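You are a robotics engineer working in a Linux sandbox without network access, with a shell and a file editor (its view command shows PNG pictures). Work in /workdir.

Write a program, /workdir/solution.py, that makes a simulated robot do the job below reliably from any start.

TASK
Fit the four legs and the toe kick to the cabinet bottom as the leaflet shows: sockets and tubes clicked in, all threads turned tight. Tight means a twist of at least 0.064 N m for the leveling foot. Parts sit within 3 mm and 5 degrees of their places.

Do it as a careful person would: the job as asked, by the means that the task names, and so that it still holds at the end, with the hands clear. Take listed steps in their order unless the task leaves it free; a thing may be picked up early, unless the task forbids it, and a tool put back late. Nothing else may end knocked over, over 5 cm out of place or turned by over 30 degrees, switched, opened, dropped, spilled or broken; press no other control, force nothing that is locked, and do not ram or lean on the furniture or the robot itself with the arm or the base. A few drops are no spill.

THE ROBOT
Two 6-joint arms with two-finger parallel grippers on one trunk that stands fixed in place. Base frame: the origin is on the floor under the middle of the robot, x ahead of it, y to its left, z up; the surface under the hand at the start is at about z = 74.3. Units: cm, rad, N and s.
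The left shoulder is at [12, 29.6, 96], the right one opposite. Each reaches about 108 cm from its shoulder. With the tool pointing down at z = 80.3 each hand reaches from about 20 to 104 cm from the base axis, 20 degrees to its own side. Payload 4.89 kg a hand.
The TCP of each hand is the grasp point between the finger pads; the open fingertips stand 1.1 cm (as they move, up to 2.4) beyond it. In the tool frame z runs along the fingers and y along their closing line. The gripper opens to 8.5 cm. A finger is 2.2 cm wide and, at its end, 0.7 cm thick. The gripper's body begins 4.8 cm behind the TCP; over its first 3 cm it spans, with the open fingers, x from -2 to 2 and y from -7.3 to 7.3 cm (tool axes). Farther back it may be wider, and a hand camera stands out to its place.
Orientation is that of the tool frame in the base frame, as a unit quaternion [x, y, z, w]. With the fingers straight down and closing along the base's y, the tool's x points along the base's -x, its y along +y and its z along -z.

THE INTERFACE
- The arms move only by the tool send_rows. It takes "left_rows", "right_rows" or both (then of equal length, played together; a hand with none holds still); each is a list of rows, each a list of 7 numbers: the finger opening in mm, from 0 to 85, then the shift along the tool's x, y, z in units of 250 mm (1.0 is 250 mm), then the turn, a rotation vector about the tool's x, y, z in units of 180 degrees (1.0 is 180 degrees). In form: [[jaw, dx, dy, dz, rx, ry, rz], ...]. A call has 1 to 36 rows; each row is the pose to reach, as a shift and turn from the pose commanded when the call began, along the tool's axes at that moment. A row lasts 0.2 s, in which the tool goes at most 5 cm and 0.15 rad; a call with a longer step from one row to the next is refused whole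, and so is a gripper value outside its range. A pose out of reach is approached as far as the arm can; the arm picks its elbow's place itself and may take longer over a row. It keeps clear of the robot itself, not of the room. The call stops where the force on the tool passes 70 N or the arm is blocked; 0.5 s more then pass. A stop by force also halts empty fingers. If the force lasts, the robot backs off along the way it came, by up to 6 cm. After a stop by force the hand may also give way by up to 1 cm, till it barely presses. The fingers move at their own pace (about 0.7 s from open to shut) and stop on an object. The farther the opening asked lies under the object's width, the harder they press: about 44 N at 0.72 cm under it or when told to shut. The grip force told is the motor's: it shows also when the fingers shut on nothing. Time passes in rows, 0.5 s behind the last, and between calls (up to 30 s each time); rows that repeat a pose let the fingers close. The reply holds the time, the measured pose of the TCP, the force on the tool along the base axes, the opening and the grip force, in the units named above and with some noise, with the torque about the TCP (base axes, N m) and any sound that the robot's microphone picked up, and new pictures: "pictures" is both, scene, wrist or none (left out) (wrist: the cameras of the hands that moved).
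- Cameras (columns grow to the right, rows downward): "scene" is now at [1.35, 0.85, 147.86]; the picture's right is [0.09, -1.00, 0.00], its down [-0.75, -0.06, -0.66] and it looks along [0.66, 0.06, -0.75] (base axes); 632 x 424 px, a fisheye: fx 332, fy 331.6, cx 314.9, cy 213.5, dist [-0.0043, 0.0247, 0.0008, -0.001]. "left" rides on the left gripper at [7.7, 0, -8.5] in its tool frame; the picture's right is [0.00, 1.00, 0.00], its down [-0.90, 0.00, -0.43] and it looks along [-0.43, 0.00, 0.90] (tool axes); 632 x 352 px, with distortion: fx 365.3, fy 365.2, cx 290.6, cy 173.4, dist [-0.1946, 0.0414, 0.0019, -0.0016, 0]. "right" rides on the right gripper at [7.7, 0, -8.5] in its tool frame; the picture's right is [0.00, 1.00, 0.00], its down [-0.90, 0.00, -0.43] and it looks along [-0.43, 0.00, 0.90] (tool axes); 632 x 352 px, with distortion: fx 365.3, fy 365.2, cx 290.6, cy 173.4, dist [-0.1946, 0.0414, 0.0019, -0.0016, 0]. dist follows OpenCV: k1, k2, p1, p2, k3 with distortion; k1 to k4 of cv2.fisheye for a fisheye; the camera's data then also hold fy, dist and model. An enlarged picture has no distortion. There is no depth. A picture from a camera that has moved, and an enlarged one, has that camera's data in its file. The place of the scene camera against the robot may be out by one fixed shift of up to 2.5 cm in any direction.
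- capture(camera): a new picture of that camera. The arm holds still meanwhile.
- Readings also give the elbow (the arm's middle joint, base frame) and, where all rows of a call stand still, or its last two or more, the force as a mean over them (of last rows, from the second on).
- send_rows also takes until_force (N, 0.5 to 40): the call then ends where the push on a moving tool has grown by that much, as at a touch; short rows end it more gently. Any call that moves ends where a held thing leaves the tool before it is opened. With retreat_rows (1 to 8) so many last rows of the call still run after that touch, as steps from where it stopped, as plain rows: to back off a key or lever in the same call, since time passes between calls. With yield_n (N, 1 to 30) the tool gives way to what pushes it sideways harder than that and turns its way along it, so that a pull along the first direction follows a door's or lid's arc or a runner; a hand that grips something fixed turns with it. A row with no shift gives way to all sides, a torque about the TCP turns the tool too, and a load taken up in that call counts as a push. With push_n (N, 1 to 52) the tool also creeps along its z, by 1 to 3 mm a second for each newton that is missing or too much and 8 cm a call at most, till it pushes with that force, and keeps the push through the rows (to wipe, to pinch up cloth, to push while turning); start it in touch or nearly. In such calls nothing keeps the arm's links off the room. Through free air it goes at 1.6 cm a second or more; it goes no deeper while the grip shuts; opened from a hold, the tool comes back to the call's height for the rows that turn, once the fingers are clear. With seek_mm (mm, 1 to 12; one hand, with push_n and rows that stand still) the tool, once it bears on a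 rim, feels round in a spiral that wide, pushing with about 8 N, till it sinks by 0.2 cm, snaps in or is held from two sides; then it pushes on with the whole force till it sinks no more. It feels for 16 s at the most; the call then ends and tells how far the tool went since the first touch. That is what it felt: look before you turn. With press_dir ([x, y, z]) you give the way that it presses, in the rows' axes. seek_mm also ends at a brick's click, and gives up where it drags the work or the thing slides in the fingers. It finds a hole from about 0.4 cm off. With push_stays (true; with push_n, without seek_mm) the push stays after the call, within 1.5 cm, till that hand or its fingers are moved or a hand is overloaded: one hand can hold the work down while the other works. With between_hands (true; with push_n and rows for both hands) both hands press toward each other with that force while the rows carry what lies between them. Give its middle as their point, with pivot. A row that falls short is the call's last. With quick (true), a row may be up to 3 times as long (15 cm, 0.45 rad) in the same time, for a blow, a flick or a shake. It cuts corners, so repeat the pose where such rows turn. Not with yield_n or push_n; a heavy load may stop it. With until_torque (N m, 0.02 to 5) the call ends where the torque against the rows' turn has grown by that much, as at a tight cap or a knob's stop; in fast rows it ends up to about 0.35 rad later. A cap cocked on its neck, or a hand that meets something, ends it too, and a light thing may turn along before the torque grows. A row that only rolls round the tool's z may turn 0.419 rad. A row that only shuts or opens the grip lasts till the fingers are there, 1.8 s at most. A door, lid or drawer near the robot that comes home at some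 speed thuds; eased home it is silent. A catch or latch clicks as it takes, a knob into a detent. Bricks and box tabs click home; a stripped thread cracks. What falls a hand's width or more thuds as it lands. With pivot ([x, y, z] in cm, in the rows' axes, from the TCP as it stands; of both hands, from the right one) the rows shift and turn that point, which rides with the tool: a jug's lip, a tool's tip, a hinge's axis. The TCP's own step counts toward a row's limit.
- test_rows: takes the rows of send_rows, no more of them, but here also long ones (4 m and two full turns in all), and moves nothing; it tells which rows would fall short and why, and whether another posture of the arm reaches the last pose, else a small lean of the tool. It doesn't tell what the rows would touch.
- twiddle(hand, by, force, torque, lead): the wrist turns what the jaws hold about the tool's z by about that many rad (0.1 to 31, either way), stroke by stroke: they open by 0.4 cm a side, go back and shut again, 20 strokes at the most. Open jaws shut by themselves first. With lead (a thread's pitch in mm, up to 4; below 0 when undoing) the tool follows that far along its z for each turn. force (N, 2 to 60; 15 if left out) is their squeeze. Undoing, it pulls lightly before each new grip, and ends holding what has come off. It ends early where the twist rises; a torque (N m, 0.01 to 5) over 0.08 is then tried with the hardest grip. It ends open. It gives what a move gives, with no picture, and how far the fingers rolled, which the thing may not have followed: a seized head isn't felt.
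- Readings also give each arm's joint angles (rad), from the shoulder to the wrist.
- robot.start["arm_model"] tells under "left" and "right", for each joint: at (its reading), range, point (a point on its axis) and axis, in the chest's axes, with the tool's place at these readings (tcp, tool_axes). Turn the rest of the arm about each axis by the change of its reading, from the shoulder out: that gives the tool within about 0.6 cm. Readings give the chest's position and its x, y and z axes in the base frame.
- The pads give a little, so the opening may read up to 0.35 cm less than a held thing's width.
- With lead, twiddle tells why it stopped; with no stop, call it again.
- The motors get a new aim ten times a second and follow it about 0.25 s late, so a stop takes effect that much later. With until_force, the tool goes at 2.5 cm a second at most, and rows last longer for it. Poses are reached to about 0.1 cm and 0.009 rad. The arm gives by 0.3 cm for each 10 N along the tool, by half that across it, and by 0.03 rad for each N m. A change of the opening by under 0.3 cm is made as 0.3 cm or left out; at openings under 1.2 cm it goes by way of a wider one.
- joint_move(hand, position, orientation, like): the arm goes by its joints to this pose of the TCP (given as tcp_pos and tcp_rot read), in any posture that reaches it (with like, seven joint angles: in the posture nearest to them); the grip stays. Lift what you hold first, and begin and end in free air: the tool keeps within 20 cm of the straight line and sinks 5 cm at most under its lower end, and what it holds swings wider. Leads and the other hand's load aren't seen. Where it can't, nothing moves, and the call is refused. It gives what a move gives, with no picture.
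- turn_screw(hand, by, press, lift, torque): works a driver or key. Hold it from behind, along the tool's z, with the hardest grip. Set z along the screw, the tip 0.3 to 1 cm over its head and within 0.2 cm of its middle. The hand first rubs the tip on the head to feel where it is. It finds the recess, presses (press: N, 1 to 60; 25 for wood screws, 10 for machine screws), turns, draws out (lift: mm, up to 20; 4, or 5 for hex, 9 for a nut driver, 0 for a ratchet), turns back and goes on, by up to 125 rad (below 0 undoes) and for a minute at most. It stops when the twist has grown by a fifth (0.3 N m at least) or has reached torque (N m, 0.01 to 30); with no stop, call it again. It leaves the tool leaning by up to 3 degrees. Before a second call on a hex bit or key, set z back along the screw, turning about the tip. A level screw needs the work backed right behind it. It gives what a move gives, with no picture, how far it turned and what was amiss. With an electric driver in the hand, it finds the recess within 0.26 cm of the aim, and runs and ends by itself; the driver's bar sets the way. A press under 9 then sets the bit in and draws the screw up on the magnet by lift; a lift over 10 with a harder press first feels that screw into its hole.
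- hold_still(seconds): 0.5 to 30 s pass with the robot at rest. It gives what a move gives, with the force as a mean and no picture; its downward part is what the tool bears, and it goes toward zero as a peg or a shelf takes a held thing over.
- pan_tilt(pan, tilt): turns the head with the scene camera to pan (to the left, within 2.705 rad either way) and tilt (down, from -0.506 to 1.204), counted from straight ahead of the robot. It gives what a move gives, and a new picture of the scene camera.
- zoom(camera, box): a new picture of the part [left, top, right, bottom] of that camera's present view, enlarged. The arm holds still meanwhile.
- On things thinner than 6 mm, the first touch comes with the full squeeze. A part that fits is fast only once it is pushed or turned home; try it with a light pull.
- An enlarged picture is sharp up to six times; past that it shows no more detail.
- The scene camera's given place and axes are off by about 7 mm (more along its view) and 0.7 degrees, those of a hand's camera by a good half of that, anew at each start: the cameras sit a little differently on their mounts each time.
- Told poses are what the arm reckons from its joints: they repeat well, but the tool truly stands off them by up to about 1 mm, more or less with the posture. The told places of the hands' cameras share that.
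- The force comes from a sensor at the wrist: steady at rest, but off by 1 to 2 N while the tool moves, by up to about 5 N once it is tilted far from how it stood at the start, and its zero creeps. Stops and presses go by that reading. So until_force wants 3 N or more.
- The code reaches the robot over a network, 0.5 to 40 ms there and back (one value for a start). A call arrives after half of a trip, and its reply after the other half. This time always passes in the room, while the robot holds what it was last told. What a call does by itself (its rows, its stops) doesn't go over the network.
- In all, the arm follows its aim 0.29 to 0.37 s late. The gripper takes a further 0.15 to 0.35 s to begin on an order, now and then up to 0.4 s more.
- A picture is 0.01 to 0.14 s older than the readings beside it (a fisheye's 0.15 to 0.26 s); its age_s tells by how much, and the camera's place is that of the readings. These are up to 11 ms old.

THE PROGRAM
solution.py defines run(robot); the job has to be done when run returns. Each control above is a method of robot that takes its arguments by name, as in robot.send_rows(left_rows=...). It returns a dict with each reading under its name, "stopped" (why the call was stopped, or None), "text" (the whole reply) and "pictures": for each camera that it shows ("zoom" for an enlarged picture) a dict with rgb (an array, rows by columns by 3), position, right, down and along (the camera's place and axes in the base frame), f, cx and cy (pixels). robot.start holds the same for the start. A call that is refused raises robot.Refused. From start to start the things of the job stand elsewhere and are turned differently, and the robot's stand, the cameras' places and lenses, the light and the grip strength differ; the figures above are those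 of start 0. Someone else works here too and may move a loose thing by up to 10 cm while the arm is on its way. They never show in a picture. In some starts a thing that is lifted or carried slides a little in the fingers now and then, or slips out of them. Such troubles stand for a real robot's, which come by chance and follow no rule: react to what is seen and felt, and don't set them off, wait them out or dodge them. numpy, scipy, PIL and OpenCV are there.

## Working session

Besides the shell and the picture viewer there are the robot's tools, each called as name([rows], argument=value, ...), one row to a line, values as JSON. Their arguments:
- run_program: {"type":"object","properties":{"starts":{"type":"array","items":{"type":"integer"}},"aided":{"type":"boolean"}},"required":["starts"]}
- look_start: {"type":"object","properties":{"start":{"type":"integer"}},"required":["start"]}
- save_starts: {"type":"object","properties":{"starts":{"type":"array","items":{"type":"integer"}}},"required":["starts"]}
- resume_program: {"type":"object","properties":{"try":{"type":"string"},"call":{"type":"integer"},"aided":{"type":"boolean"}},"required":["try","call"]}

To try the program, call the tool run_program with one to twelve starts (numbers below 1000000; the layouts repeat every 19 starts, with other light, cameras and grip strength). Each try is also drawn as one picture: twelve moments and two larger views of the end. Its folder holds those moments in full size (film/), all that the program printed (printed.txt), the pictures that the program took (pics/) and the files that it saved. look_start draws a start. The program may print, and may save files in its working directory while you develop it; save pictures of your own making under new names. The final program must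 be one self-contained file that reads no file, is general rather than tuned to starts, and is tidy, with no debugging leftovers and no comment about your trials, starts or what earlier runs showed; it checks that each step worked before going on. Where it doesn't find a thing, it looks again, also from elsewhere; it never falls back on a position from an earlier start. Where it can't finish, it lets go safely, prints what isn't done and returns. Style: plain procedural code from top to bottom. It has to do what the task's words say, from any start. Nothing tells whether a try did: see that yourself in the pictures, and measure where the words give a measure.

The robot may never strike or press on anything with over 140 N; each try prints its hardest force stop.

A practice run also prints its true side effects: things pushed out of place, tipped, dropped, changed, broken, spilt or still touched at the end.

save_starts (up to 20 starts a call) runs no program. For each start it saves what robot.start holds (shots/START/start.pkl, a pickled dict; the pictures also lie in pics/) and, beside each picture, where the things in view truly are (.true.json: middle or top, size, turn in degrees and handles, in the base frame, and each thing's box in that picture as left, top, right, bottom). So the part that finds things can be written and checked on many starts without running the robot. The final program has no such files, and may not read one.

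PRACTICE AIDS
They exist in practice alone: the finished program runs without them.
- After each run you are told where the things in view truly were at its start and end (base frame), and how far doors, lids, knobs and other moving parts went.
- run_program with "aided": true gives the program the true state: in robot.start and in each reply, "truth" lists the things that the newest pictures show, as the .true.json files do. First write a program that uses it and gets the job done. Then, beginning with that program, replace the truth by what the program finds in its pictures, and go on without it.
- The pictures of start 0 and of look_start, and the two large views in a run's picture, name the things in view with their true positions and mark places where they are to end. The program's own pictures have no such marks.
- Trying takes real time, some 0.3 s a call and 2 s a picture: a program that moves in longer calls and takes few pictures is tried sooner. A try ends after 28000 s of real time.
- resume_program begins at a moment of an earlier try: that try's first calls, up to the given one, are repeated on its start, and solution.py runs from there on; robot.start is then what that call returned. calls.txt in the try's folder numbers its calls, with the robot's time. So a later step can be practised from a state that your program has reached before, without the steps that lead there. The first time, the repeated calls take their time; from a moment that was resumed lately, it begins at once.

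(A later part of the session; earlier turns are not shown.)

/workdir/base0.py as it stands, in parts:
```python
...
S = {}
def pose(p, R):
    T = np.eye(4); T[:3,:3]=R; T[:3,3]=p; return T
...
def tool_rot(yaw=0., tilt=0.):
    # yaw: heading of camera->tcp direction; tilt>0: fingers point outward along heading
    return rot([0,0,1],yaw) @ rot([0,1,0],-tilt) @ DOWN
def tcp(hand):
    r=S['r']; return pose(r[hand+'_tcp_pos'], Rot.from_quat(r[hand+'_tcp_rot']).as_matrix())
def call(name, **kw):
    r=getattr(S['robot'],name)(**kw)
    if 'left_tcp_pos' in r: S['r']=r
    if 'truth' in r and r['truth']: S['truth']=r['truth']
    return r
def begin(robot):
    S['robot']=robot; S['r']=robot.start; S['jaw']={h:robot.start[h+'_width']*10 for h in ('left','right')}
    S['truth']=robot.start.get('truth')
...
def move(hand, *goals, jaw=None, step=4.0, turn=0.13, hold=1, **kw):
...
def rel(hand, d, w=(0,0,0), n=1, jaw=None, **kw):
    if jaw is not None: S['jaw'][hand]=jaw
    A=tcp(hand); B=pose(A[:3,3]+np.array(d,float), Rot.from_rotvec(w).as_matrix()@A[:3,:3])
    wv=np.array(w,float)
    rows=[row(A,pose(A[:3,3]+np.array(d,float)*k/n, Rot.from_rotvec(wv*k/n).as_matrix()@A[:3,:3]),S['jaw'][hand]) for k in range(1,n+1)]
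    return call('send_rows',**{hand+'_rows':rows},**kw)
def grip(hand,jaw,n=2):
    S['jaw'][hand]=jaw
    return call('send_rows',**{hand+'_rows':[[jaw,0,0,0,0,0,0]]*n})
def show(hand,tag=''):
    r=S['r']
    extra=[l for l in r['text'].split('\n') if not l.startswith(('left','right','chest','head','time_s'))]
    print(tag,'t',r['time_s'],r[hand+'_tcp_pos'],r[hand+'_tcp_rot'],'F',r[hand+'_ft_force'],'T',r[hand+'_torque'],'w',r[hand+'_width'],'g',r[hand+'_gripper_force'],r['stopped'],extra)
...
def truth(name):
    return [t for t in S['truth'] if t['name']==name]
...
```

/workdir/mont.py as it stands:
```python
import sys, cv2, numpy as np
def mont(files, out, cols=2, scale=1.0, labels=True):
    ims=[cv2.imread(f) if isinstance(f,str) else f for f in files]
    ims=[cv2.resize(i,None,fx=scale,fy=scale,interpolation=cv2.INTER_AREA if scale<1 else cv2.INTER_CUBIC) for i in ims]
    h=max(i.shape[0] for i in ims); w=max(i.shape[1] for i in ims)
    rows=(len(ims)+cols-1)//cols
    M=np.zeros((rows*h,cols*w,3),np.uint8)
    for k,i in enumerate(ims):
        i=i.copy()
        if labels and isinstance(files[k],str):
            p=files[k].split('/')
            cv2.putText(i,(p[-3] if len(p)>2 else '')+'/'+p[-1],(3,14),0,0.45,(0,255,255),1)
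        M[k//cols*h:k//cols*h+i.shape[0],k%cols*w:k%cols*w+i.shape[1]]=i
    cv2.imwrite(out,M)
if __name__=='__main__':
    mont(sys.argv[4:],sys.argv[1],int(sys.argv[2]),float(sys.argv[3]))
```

View /workdir/tmp/a.png

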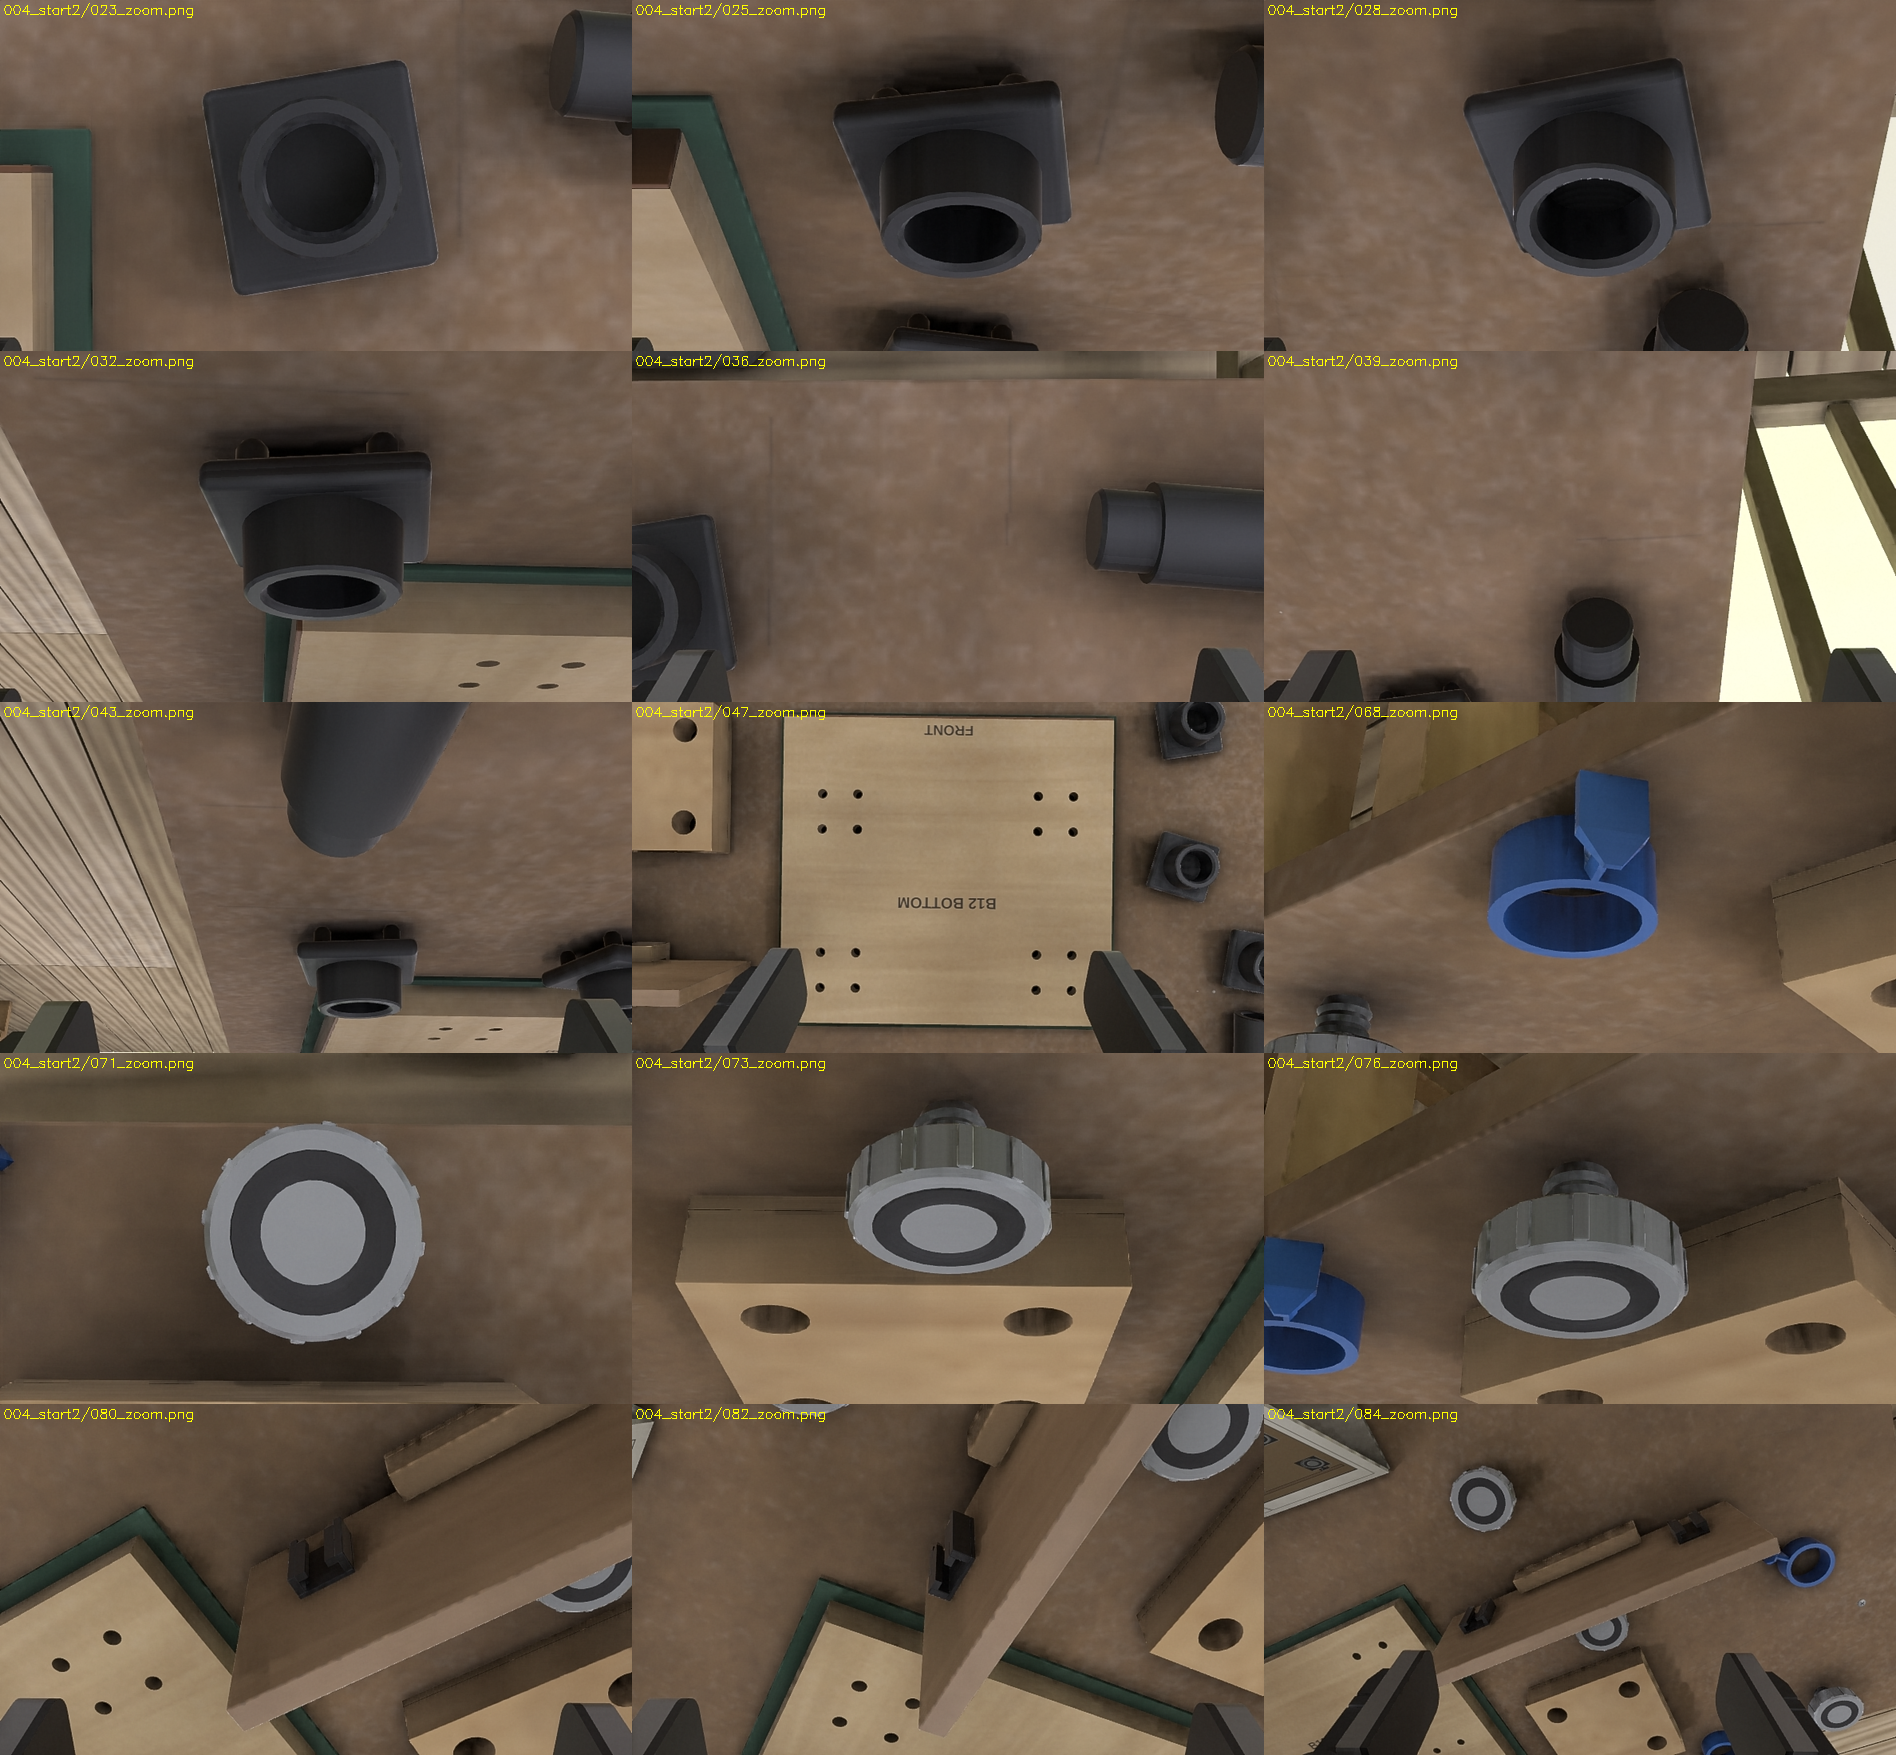

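View /workdir/tmp/b.png

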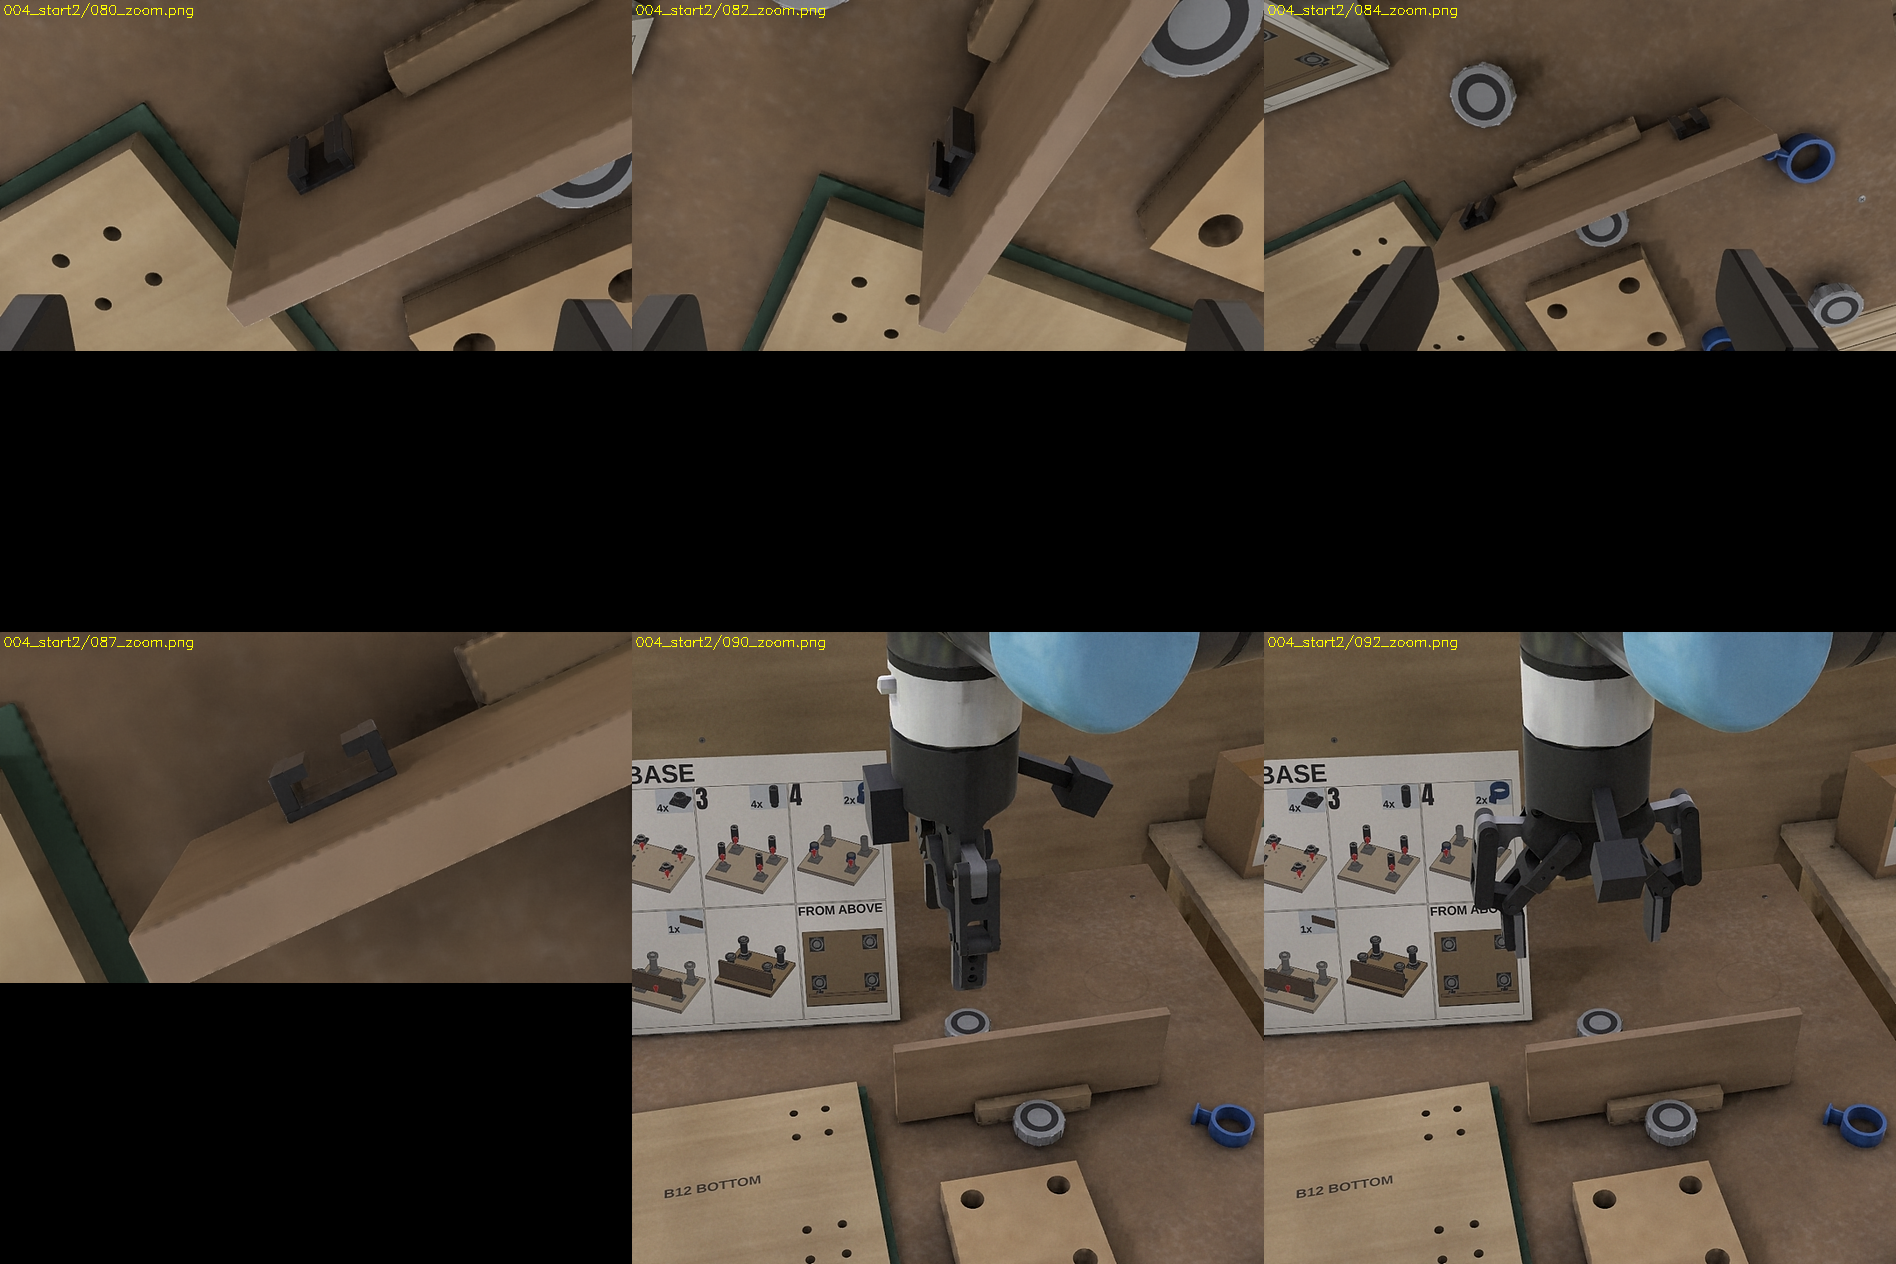

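```bash
cd /workdir; cat > cal0.py <<'EOF'
import pickle, numpy as np, cv2
from scipy.optimize import least_squares
from scipy.spatial.transform import Rotation as Rot
np.set_printoptions(precision=3,suppress=True,linewidth=150)
log=pickle.load(open('runs/004_start2/log.pkl','rb'))
def camT(p):
    T=np.eye(4); T[:3,:3]=np.array([p['right'],p['down'],p['along']]).T; T[:3,3]=p['position']; return T
def X(v):
    T=np.eye(4); T[:3,:3]=Rot.from_rotvec(v[3:6]).as_matrix(); T[:3,3]=v[:3]; return T
def proj(p,T,P,k=1):
    Q=(P-T[:3,3])@T[:3,:3]; return Q[:,:2]/Q[:,2:]*p['f']*k+[p['cx'],p['cy']]
def pattern(g):
    xf,xr,yy,pp=g
    return np.array([[x+a*pp/2,y+b*pp/2,0] for x in (xf,xr) for y in (-yy,yy) for a in (-1,1) for b in (-1,1)])
def holes(p):
    g=cv2.GaussianBlur(p['rgb'][:,:,0].astype(np.float32),(0,0),0.7)
    bg=cv2.morphologyEx(g,cv2.MORPH_CLOSE,np.ones((21,21)))
    bg=cv2.GaussianBlur(bg,(0,0),3)
    r=g/np.maximum(bg,1)
    n,l,st,c=cv2.connectedComponentsWithStats((r<0.72).astype(np.uint8))
    out=[]
    for i in range(1,n):
        if 15<st[i,4]<200 and st[i,4]>0.6*st[i,2]*st[i,3] and bg[int(c[i,1]),int(c[i,0])]>110:
            m=cv2.dilate((l==i).astype(np.uint8),np.ones((3,3)))>0
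            w=np.clip((0.9-r)/0.35,0,1)*m
            ys,xs=np.nonzero(m); ww=w[m]
            out.append([(xs*ww).sum()/ww.sum(),(ys*ww).sum()/ww.sum()])
    return np.array(out)
if __name__=='__main__':
  CAL={}
  for hand in ['left','right']:
    V=[(r['pictures']['zoom'],T) for t,h,r,T in log if t=='panel' and h==hand]
    for p,T in V: print((np.linalg.inv(T)@camT(p))[:3].ravel())
    obs=[]
    g0=[-5.2,9.2,9.7,3.2]
    for p,T in V:
        H=holes(p); uv=proj(p,camT(p),pattern(g0)+[61.5,6,76.1])
        d=np.linalg.norm(uv[:,None]-H[None],axis=2); j=d.argmin(1); ok=d.min(1)<14
        obs.append((p,np.nonzero(ok)[0],H[j[ok]])); print(len(H),ok.sum(),d.min(1)[ok].mean())
    for mode in ['free','fixz','focal']:
        def res(v):
            P=pattern([v[6],v[7],v[8],v[9]])@Rot.from_rotvec([0,0,v[12]]).as_matrix().T+[61.5,v[10],v[11] if mode!='fixz' else 76.1]
            return np.concatenate([(proj(p,camT(p)@X(v),P[i],v[13] if mode=='focal' else 1)-h).ravel() for p,i,h in obs])
        s=least_squares(res,[0]*6+g0+[6,76.1,0,1],loss='soft_l1',f_scale=0.5)
        print(hand,mode,s.x,np.sqrt((res(s.x)**2).mean()))
        if mode=='free':
            CAL[hand]=s.x[:6]
            k=0
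            for p,i,h in obs:
                e=res(s.x)[k:k+2*len(i)].reshape(-1,2); k+=2*len(i); print('   ',e.mean(0),e.std(0))
  pickle.dump(CAL,open('tmp/cal2.pkl','wb'))
EOF
python3 cal0.py
```

```text
[-0.    -0.904 -0.428  7.679  1.     0.    -0.     0.02   0.    -0.428  0.904 -8.482]
[ 0.    -0.904 -0.428  7.686  1.     0.     0.001 -0.002 -0.001 -0.428  0.904 -8.491]
[-0.    -0.902 -0.431  7.702  1.    -0.001  0.002  0.001 -0.002 -0.431  0.903 -8.459]
[-0.001 -0.904 -0.428  7.696  1.    -0.    -0.001  0.011  0.001 -0.428  0.904 -8.51 ]
[ 0.001 -0.902 -0.431  7.679  1.     0.001 -0.001 -0.015  0.001 -0.431  0.902 -8.487]
[ 0.    -0.903 -0.43   7.665  1.     0.001 -0.001  0.018  0.001 -0.43   0.903 -8.474]
[ 0.001 -0.903 -0.429  7.69   1.     0.     0.002 -0.004 -0.002 -0.429  0.903 -8.485]
21 16 4.0119606360007465
22 16 3.9937460885026237
16 16 4.400732317424236
17 16 3.0609547971895945
17 16 2.692450709401614
22 16 3.402581414699691
17 16 4.3043588060414475
left free [-0.179 -0.218 -0.142 -0.007 -0.003  0.002 -5.228  9.045  9.715  3.173  6.001 76.108  0.003  1.   ] 0.11078977970679976
    [0.089 0.039] [0.068 0.072]
    [-0.002  0.146] [0.046 0.031]
    [ 0.081 -0.121] [0.1   0.058]
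    [-0.119  0.011] [0.06  0.043]
    [ 0.033 -0.039] [0.085 0.069]
    [ 0.002 -0.139] [0.087 0.107]
    [-0.074  0.107] [0.043 0.048]
left fixz [-0.18  -0.224 -0.146 -0.008 -0.003  0.002 -5.23   9.047  9.718  3.174  6.001 75.548  0.003  1.   ] 0.11196638877554044
left focal [-0.18  -0.227 -0.21  -0.008 -0.003  0.002 -5.224  9.04   9.709  3.171  6.001 76.104  0.003  1.003] 0.10966052249464932
[ 0.    -0.904 -0.428  7.583  1.     0.    -0.001  0.012  0.001 -0.428  0.904 -8.417]
[ 0.002 -0.903 -0.43   7.61   1.     0.002  0.    -0.004  0.    -0.43   0.903 -8.374]
[ 0.    -0.903 -0.431  7.689  1.     0.001 -0.001  0.042  0.001 -0.431  0.903 -8.405]
[ 0.002 -0.903 -0.43   7.644  1.     0.001  0.002 -0.051 -0.001 -0.43   0.903 -8.404]
[ 0.002 -0.902 -0.431  7.704  1.     0.001  0.001 -0.045 -0.    -0.431  0.902 -8.383]
[ 0.001 -0.904 -0.428  7.62   1.     0.001  0.001 -0.019 -0.001 -0.428  0.904 -8.385]
[ 0.    -0.903 -0.431  7.659  1.     0.    -0.001  0.035  0.001 -0.431  0.903 -8.373]
19 16 2.3768677416271053
23 16 2.1951733485316547
19 16 1.962257976698939
17 16 1.9506834978927743
16 16 1.9596026245246092
20 16 1.8641808309786128
19 16 1.707423487785526
right free [-0.003  0.041 -1.185  0.005  0.002 -0.01  -5.367  9.508 10.125  3.306  6.008 76.032  0.002  1.   ] 0.12799485207946776
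    [0.142 0.105] [0.037 0.064]
    [ 0.031 -0.242] [0.076 0.08 ]
    [0.057 0.044] [0.04  0.037]
    [-0.058 -0.027] [0.078 0.04 ]
    [-0.021 -0.058] [0.078 0.091]
    [0.07  0.127] [0.077 0.037]
    [-0.224  0.032] [0.03  0.051]
right fixz [-0.027  0.084 -4.386  0.005  0.002 -0.01  -5.908 10.223 10.98   3.586  6.003 76.101  0.002  1.   ] 0.15663092638601187
right focal [-0.003  0.043 -1.139  0.005  0.002 -0.01  -5.363  9.503 10.12   3.304  6.009 76.033  0.002  0.999] 0.12792162066498383
```

```bash
cd /workdir; python3 - <<'EOF'
from cal0 import *
M=np.array([[0,1,0],[-0.9032,0,-0.4293],[-0.4293,0,0.9032]]).T
for t,h,r,T in log:
    C=camT(r['pictures']['zoom']); R=C[:3,:3]@M.T
    print(h,t,T[:3,3],C[:3,3]-T[:3,3]-R@[7.69,0,-8.49], Rot.from_matrix(R@T[:3,:3].T).as_rotvec()*1000)
for s in range(19):
    st=pickle.load(open(f'shots/{s}/start.pkl','rb'))
    o=[]
    for h in ['left','right']:
        C=camT(st['pictures'][h]); R=C[:3,:3]@M.T
        o.append(C[:3,3]-st[h+'_tcp_pos']-R@[7.69,0,-8.49]); o.append(Rot.from_matrix(R@Rot.from_quat(st[h+'_tcp_rot']).as_matrix().T).as_rotvec()*1000)
    print(s,*o, st['pictures']['left']['f'],st['pictures']['right']['f'],st['pictures']['left']['cx'],st['pictures']['left']['cy'],st['pictures']['left']['dist'][:2],st['pictures']['scene']['f'])
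EOF
```

```text
left panel [ 65.75   5.98 101.09] [-0.011  0.017 -0.018] [-0.35   1.55   0.142]
left panel [ 54.65   6.   100.15] [-0.005  0.007 -0.008] [0.731 1.093 0.408]
left panel [ 62.29   5.69 101.29] [-0.016  0.002 -0.019] [ 2.09   1.063 -0.768]
left panel [ 61.51   8.65 101.05] [-0.008  0.009  0.014] [ 0.562  1.48  -0.581]
left panel [ 62.81   6.3  101.37] [-0.035 -0.005  0.003] [-0.526  2.084  1.13 ]
left panel [50.41 14.28 96.69] [ 0.029 -0.011 -0.005] [-1.214  0.428 -0.365]
left panel [52.2 -1.1 98. ] [-0.014  0.017 -0.01 ] [1.199 1.322 1.523]
left socket [51.22 28.38 86.93] [-0.019  0.002 -0.004] [0.04  0.448 0.932]
left socket [40.83 28.22 84.84] [ 0.017  0.037 -0.02 ] [-0.245  1.638  1.965]
left socket [47.56 23.29 86.13] [-0.02   0.028  0.006] [ 1.418  0.433 -0.414]
left socket [47.37 36.91 83.28] [0.008 0.013 0.008] [-0.039  1.766  1.011]
left tube [48.67 38.75 86.79] [-0.028  0.005 -0.022] [ 0.409 -1.299 -0.213]
left tube [45.02 33.62 85.99] [-0.029  0.016 -0.006] [1.21  1.788 2.224]
left tube [44.76 47.41 83.18] [ 0.012 -0.032 -0.007] [0.88  1.908 0.553]
right panel [ 65.75   5.98 101.12] [ 0.053  0.005 -0.116] [-0.883  1.141  0.549]
right panel [ 54.67   6.05 100.14] [ 0.088  0.007 -0.108] [-0.434 -1.035  1.979]
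right panel [ 62.36   6.38 101.27] [ 0.028  0.021 -0.075] [-1.692  0.401  0.485]
right panel [ 61.42   3.31 101.16] [ 0.036  0.029 -0.086] [1.74  1.208 1.89 ]
right panel [ 62.86   5.72 101.32] [ 0.034  0.006 -0.088] [0.841 2.297 1.602]
right panel [50.46 -2.35 96.75] [ 0.075  0.047 -0.095] [-0.695  1.576  1.439]
right panel [52.22 13.07 97.98] [ 0.067 -0.013 -0.096] [-1.51  -0.662 -0.077]
right clip [ 45.58 -31.04  86.48] [ 0.037  0.017 -0.097] [-1.005  0.105  2.912]
right clip [ 36.02 -26.21  83.52] [ 0.102  0.012 -0.087] [ 0.861  1.366 -0.204]
right foot [ 46.33 -20.18  86.71] [ 0.055  0.005 -0.096] [0.292 1.049 0.891]
right foot [ 35.18 -20.28  85.91] [ 0.07   0.016 -0.066] [0.879 1.218 0.373]
right foot [ 36.67 -15.39  84.1 ] [ 0.076  0.013 -0.068] [-0.288 -0.055  0.817]
right board [ 76.29 -18.96  94.55] [ 0.051  0.021 -0.075] [0.724 2.098 0.14 ]
right board [ 75.23 -23.43  95.55] [ 0.038  0.036 -0.047] [0.576 1.766 1.026]
right board [ 77.48 -29.12 100.38] [ 0.059  0.033 -0.08 ] [1.525 2.197 1.362]
right board [ 70.53 -15.74  95.41] [ 0.031 -0.004 -0.097] [1.415 2.12  1.741]
0 [0.025 0.012 0.041] [ 1.193 -2.863 -1.099] [-0.008  0.061 -0.061] [ 0.006 -1.801 -0.123] 365.3 365.3 290.6 173.4 [-0.195  0.041] 332.0
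1 [-0.055  0.011 -0.009] [-0.252 -2.863  0.404] [ 0.078  0.026 -0.114] [-0.123 -2.102  1.6  ] 365.3 365.3 290.6 173.4 [-0.195  0.041] 332.0
2 [-0.002  0.003 -0.021] [ 0.517  0.181 -0.195] [ 0.044  0.068 -0.096] [ 0.385 -0.49   0.659] 365.3 365.3 290.6 173.4 [-0.195  0.041] 332.0
3 [ 0.045 -0.01   0.021] [ 0.629 -4.114 -0.692] [ 0.009  0.026 -0.075] [ 0.487 -2.562 -1.046] 365.3 365.3 290.6 173.4 [-0.195  0.041] 332.0
4 [ 0.021  0.025 -0.02 ] [ 1.254 -1.251  0.505] [ 0.035  0.067 -0.077] [ 0.815 -1.789  1.29 ] 365.3 365.3 290.6 173.4 [-0.195  0.041] 332.0
5 [ 0.014 -0.013 -0.038] [-1.71  -1.565 -0.97 ] [-0.046 -0.034 -0.069] [-0.579 -0.773 -1.176] 365.3 365.3 290.6 173.4 [-0.195  0.041] 332.0
6 [-0.01  -0.024 -0.001] [-0.551 -1.161  0.526] [ 0.001 -0.052 -0.1  ] [-0.634 -1.251 -0.438] 365.3 365.3 290.6 173.4 [-0.195  0.041] 332.0
7 [ 0.005 -0.027 -0.015] [ 1.195  0.628 -0.937] [ 0.054 -0.032 -0.078] [ 0.592  0.436 -0.571] 365.3 365.3 290.6 173.4 [-0.195  0.041] 332.0
8 [ 0.038  0.006 -0.003] [-0.299 -2.145 -1.485] [ 0.005 -0.02  -0.069] [ 0.546 -2.114 -1.917] 365.3 365.3 290.6 173.4 [-0.195  0.041] 332.0
9 [ 0.049 -0.002  0.017] [ 1.733 -2.238 -0.52 ] [-0.019  0.053 -0.061] [ 1.217 -2.459 -0.932] 365.3 365.3 290.6 173.4 [-0.195  0.041] 332.0
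10 [-0.024  0.024 -0.035] [ 1.081 -1.922 -0.601] [ 0.039 -0.019 -0.064] [ 1.53  -2.193 -0.177] 365.3 365.3 290.6 173.4 [-0.195  0.041] 332.0
11 [ 0.004 -0.013  0.013] [ 0.496 -1.698 -2.151] [-0.018 -0.046 -0.099] [ 0.946 -1.475 -1.827] 365.3 365.3 290.6 173.4 [-0.195  0.041] 332.0
12 [ 0.032 -0.002 -0.   ] [ 0.041 -1.341 -0.452] [-0.007  0.059 -0.09 ] [ 1.059 -1.432 -0.011] 365.3 365.3 290.6 173.4 [-0.195  0.041] 332.0
13 [0.028 0.008 0.006] [ 0.105 -0.894 -1.031] [ 0.071 -0.015 -0.102] [ 0.661 -1.667  0.424] 365.3 365.3 290.6 173.4 [-0.195  0.041] 332.0
14 [ 0.02   0.014 -0.003] [ 1.711 -0.326  1.283] [-0.038  0.024 -0.08 ] [ 1.345 -1.343  2.315] 365.3 365.3 290.6 173.4 [-0.195  0.041] 332.0
15 [-0.009 -0.028  0.009] [-1.755  0.793 -1.302] [-0.011 -0.062 -0.081] [-1.959  0.091 -0.352] 365.3 365.3 290.6 173.4 [-0.195  0.041] 332.0
16 [ 0.015 -0.02  -0.016] [-0.125  0.671  1.44 ] [ 0.041 -0.029 -0.08 ] [-0.268  0.749 -0.32 ] 365.3 365.3 290.6 173.4 [-0.195  0.041] 332.0
17 [ 0.001 -0.01  -0.011] [-0.504 -1.208 -0.797] [-0.053 -0.007 -0.065] [-0.971 -1.263 -0.815] 365.3 365.3 290.6 173.4 [-0.195  0.041] 332.0
18 [ 0.027 -0.015  0.006] [ 0.497 -1.553  0.112] [-0.025  0.011 -0.059] [ 0.414 -2.114 -1.012] 365.3 365.3 290.6 173.4 [-0.195  0.041] 332.0
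```

```bash
cd /workdir; cat > cal1.py <<'EOF'
from cal0 import *
CAL={}
g0=[-5.2,9.2,9.8,3.2]
for hand in ['left','right']:
    V=[(r['pictures']['zoom'],T) for t,h,r,T in log if t=='panel' and h==hand]
    obs=[]
    for p,T in V:
        H=holes(p); uv=proj(p,camT(p),pattern(g0)+[61.5,6,76.1])
        d=np.linalg.norm(uv[:,None]-H[None],axis=2); j=d.argmin(1); ok=d.min(1)<14
        obs.append((p,np.nonzero(ok)[0],H[j[ok]]))
    def res(v):
        P=pattern(g0)@Rot.from_rotvec([0,0,v[9]]).as_matrix().T+v[6:9]
        return np.concatenate([(proj(p,camT(p)@X(v),P[i])-h).ravel() for p,i,h in obs])
    s=least_squares(res,[0]*6+[61.5,6,76.1,0],loss='soft_l1',f_scale=0.5)
    CAL[hand]=s.x[:6]
    if __name__=='__main__': print(hand,s.x,np.sqrt((res(s.x)**2).mean()), np.sqrt(np.diag(np.linalg.inv(s.jac.T@s.jac)))*0.15)
def view(i):
    t,h,r,T=log[i]; p=r['pictures']['zoom']; return p,camT(p)@X(CAL[h])
def back(i,uv,z):
    p,T=view(i); d=T[:3,:3]@np.array([(uv[0]-p['cx'])/p['f'],(uv[1]-p['cy'])/p['f'],1]); return T[:3,3]+d*(z-T[2,3])/d[2]
def tri(*obs):
    A=np.zeros((3,3)); b=np.zeros(3)
    for i,uv in obs:
        p,T=view(i); d=T[:3,:3]@np.array([(uv[0]-p['cx'])/p['f'],(uv[1]-p['cy'])/p['f'],1]); d/=np.linalg.norm(d)
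        M=np.eye(3)-np.outer(d,d); A+=M; b+=M@T[:3,3]
    return np.linalg.solve(A,b)
def circ(r,z,n=90): 
    a=np.linspace(0,2*np.pi,n); return np.c_[r*np.cos(a),r*np.sin(a),np.full(n,z)]
def overlay(i,curves,Tp,k=2):
    p,T=view(i); im=cv2.resize((255*(p['rgb'][:,:,::-1]/255.)**0.6).astype(np.uint8),None,fx=k,fy=k,interpolation=cv2.INTER_CUBIC)
    for c in curves:
        uv=(proj(p,T,np.array(c)@Tp[:3,:3].T+Tp[:3,3])+0.5)*k-0.5
        cv2.polylines(im,[np.round(uv*16).astype(np.int32)],False,(0,255,0),1,cv2.LINE_AA,4)
    return im
if __name__=='__main__':
    for i,l in enumerate(log): print(i,l[0],l[1],l[2]['pictures']['zoom']['f'])
EOF
python3 cal1.py; python3 - <<'EOF'
from cal1 import *
from mont import mont
def sq(h,z): return [[h,h,z],[h,-h,z],[-h,-h,z],[-h,h,z],[h,h,z]]
def TP(p,yaw): 
    T=np.eye(4); T[:3,:3]=Rot.from_rotvec([0,0,np.radians(yaw)]).as_matrix(); T[:3,3]=p; return T
ims=[overlay(i,[sq(2.7,0.9),sq(2.7,1.6),circ(1.85,3.5),circ(1.85,1.6),circ(1.35,3.5)],TP([47.9,28.3,74],9))[60:660,330:960] for i in (7,8,10)]
ims+=[overlay(i,[circ(2.5,3.35),circ(2.5,2.1),circ(1.9,3.5),circ(1.2,3.5),circ(0.9,0)],TP([43,-20.2,74],9))[60:660,330:960] for i in (23,24,25)]
mont(ims,'tmp/a.png',3)
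EOF
```

```text
left [-0.179 -0.223 -0.458 -0.008 -0.004  0.002 61.417  6.001 76.108  0.003] 0.11148019572529459 [0.022 0.016 0.007 0.    0.001 0.001 0.002 0.002 0.006 0.001]
right [ 0.005  0.033  0.016  0.005  0.001 -0.01  61.537  6.01  76.022  0.002] 0.1311387645825631 [0.022 0.015 0.007 0.    0.001 0.001 0.002 0.002 0.006 0.001]
0 panel left 395.6
1 panel left 395.6
2 panel left 395.6
3 panel left 395.6
4 panel left 395.6
5 panel left 395.6
6 panel left 395.6
7 socket left 886.5
8 socket left 886.5
9 socket left 886.5
10 socket left 886.5
11 tube left 674.0
12 tube left 674.0
13 tube left 674.0
14 panel right 395.6
15 panel right 395.6
16 panel right 395.6
17 panel right 395.6
18 panel right 395.6
19 panel right 395.6
20 panel right 395.6
21 clip right 886.5
22 clip right 886.5
23 foot right 886.5
24 foot right 886.5
25 foot right 886.5
26 board right 674.0
27 board right 674.0
28 board right 395.6
29 board right 1261.4
```

View /workdir/tmp/a.png

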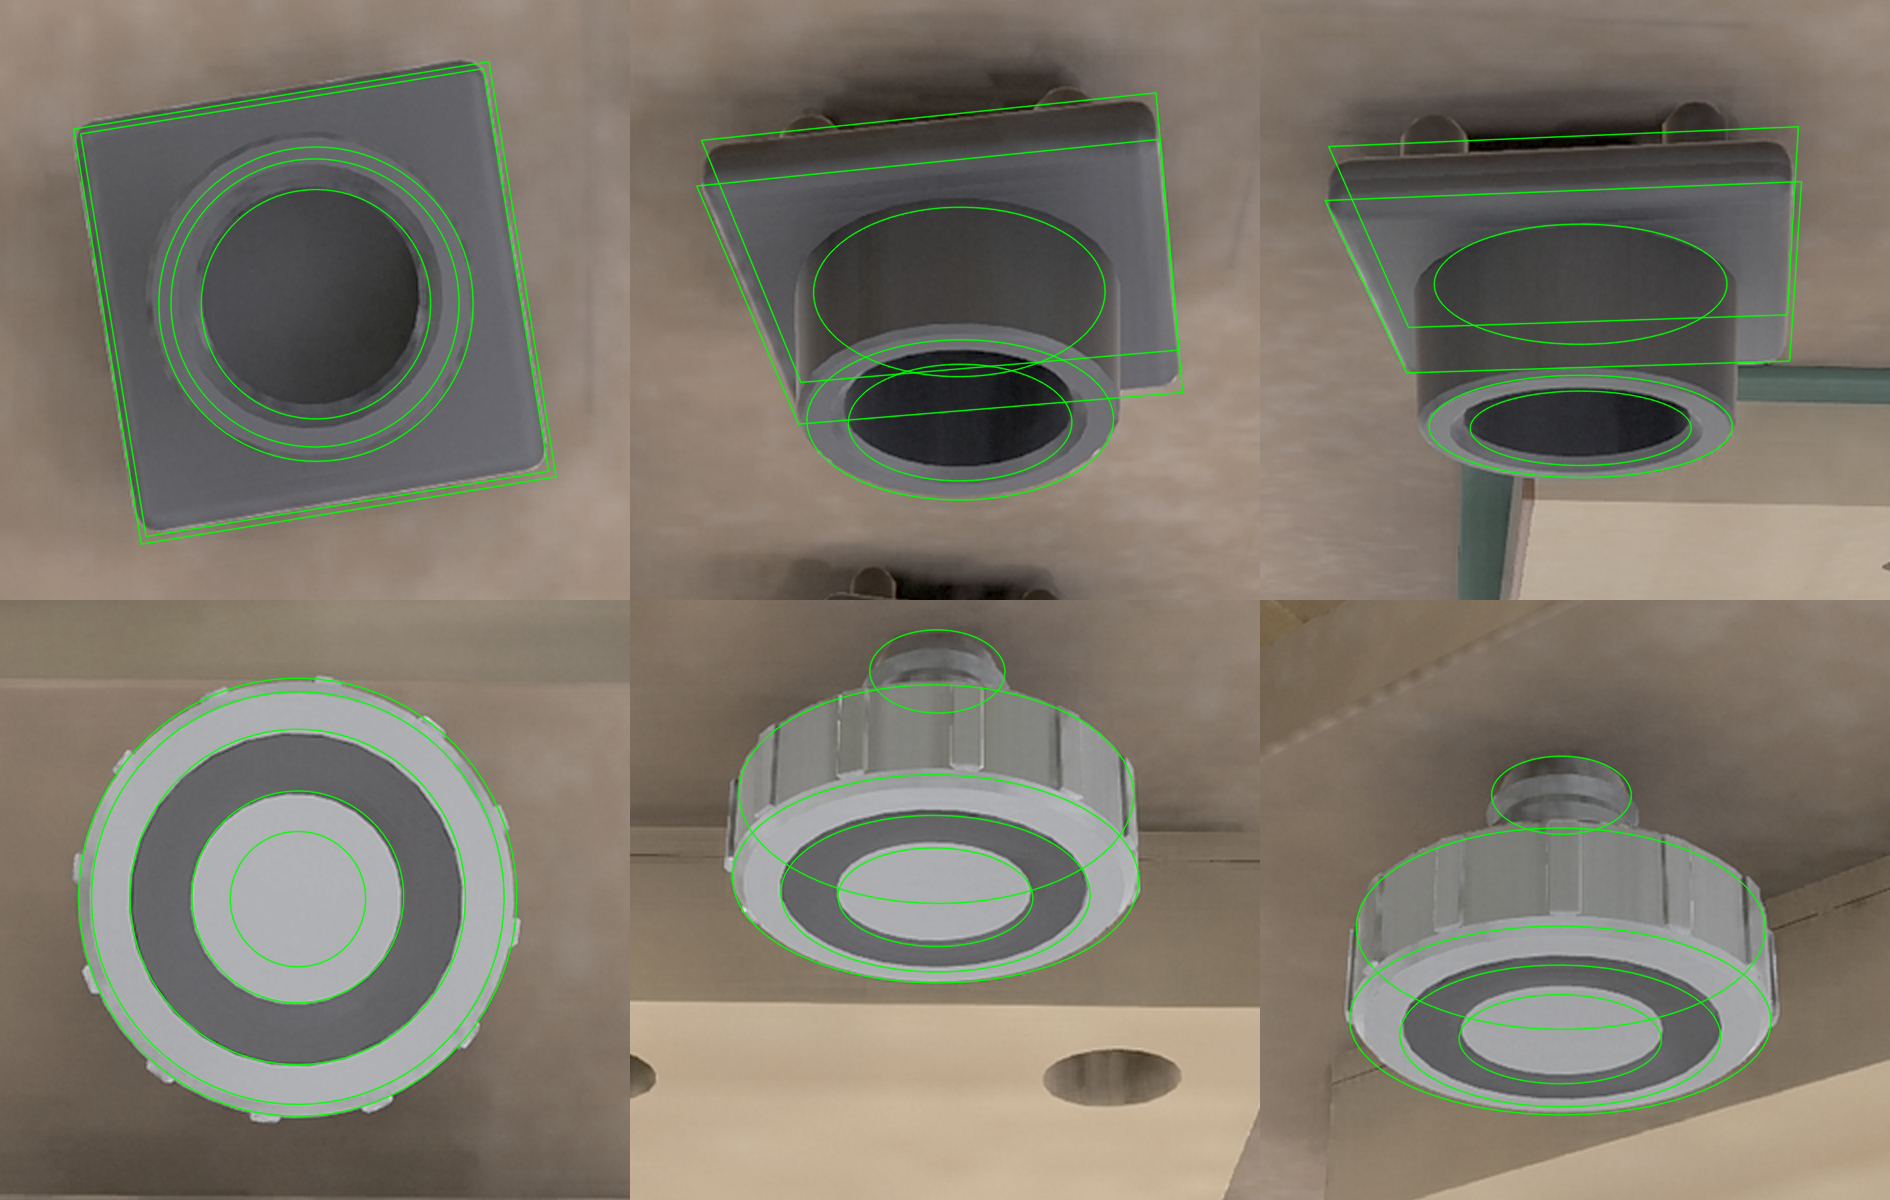

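```bash
cd /workdir; cat >> base0.py <<'EOF'
def tip(w): return 1.1+math.sqrt(5.715**2-(w/2-0.49)**2)-4.304
def near(name,p,hand=None):
    if hand: call('capture',camera=hand)
    return min(truth(name),key=lambda t:np.linalg.norm(np.array(t['centre'][:2])-p[:2]))
def err(h,G):
    E=np.linalg.inv(G)@tcp(h); return E[:3,3].round(3),Rot.from_matrix(E[:3,:3]).as_rotvec().round(4)
def up(G,d):
    G=G.copy(); G[2,3]+=d; return G
def still(hand,n=3,**kw):
    return call('send_rows',**{hand+'_rows':[[S['jaw'][hand],0,0,0,0,0,0]]*n},**kw)
def exact(h,G,n=2):
    move(h,G)
    for i in range(n-1): move(h,G)
def handpic(h): return call('zoom',camera=h,box=[130,170,450,350])
EOF
cat > e3.py <<'EOF'
def run(robot):
    begin(robot)
    move('right',pose([50,-45,105],tool_rot()))
    h='left'
    G=pose([61.5,6,82],tool_rot())
    move(h,up(G,15),G,jaw=0); print(err(h,G))
    for i in range(2): still(h); print('still',err(h,G))
    for i in range(3): move(h,G); print('again',err(h,G))
    rel(h,[0,0,-5],n=20,until_force=4); show(h,'touch closed')
    still(h); show(h,'still')
    rel(h,[0,0,2],n=2); grip(h,40,4); 
    rel(h,[0,0,-5],n=20,until_force=4); show(h,'touch 40')
    rel(h,[0,0,2],n=2); grip(h,85,4); 
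    rel(h,[0,0,-5],n=20,until_force=4); show(h,'touch 85')
    rel(h,[0,0,12],n=3)
    for p,goal,off in [([60.9,27.9],[70.7,-3.8],[0,0]),([69.7,34.8],[70.7,15.8],[0.15,0]),([47.9,28.3],[56.3,-3.8],[0.2,0.2]),([53.9,51.4],[56.3,15.8],[0,0])]:
        move(h,pose([p[0]-3,p[1],90],tool_rot()),jaw=60)
        t=near('leg socket',p,h); print(t)
        yaw=(math.radians(t['yaw'])+math.pi/4)%(math.pi/2)-math.pi/4
        G=pose([*t['centre'][:2],78.1],tool_rot(yaw))
        move(h,up(G,5)); exact(h,G); print(err(h,G)); grip(h,0); show(h,'gripped')
        move(h,up(G,8)); show(h,'lifted'); handpic(h)
        G=pose([goal[0]+off[0],goal[1]+off[1],80.6],tool_rot(0.002))
        move(h,up(G,8)); call('capture',camera=h); print(near('leg socket',goal), tcp(h)[:3,3])
        exact(h,G); show(h,'above')
        rel(h,[0,0,-2],n=12,until_force=4); show(h,'touch')
        if off[0]>0:
            still(h,3,push_n=10,seek_mm=4); show(h,'seek')
        for f in (10,20,30,40,50):
            r=still(h,5,push_n=f); show(h,f'push {f}')
            if 'click' in r['text']: break
        still(h); show(h,'after')
        grip(h,60); rel(h,[0,0,10],n=3); print(near('leg socket',goal,h))
EOF
cat base0.py e3.py > solution.py
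```

```text
(no output)
```

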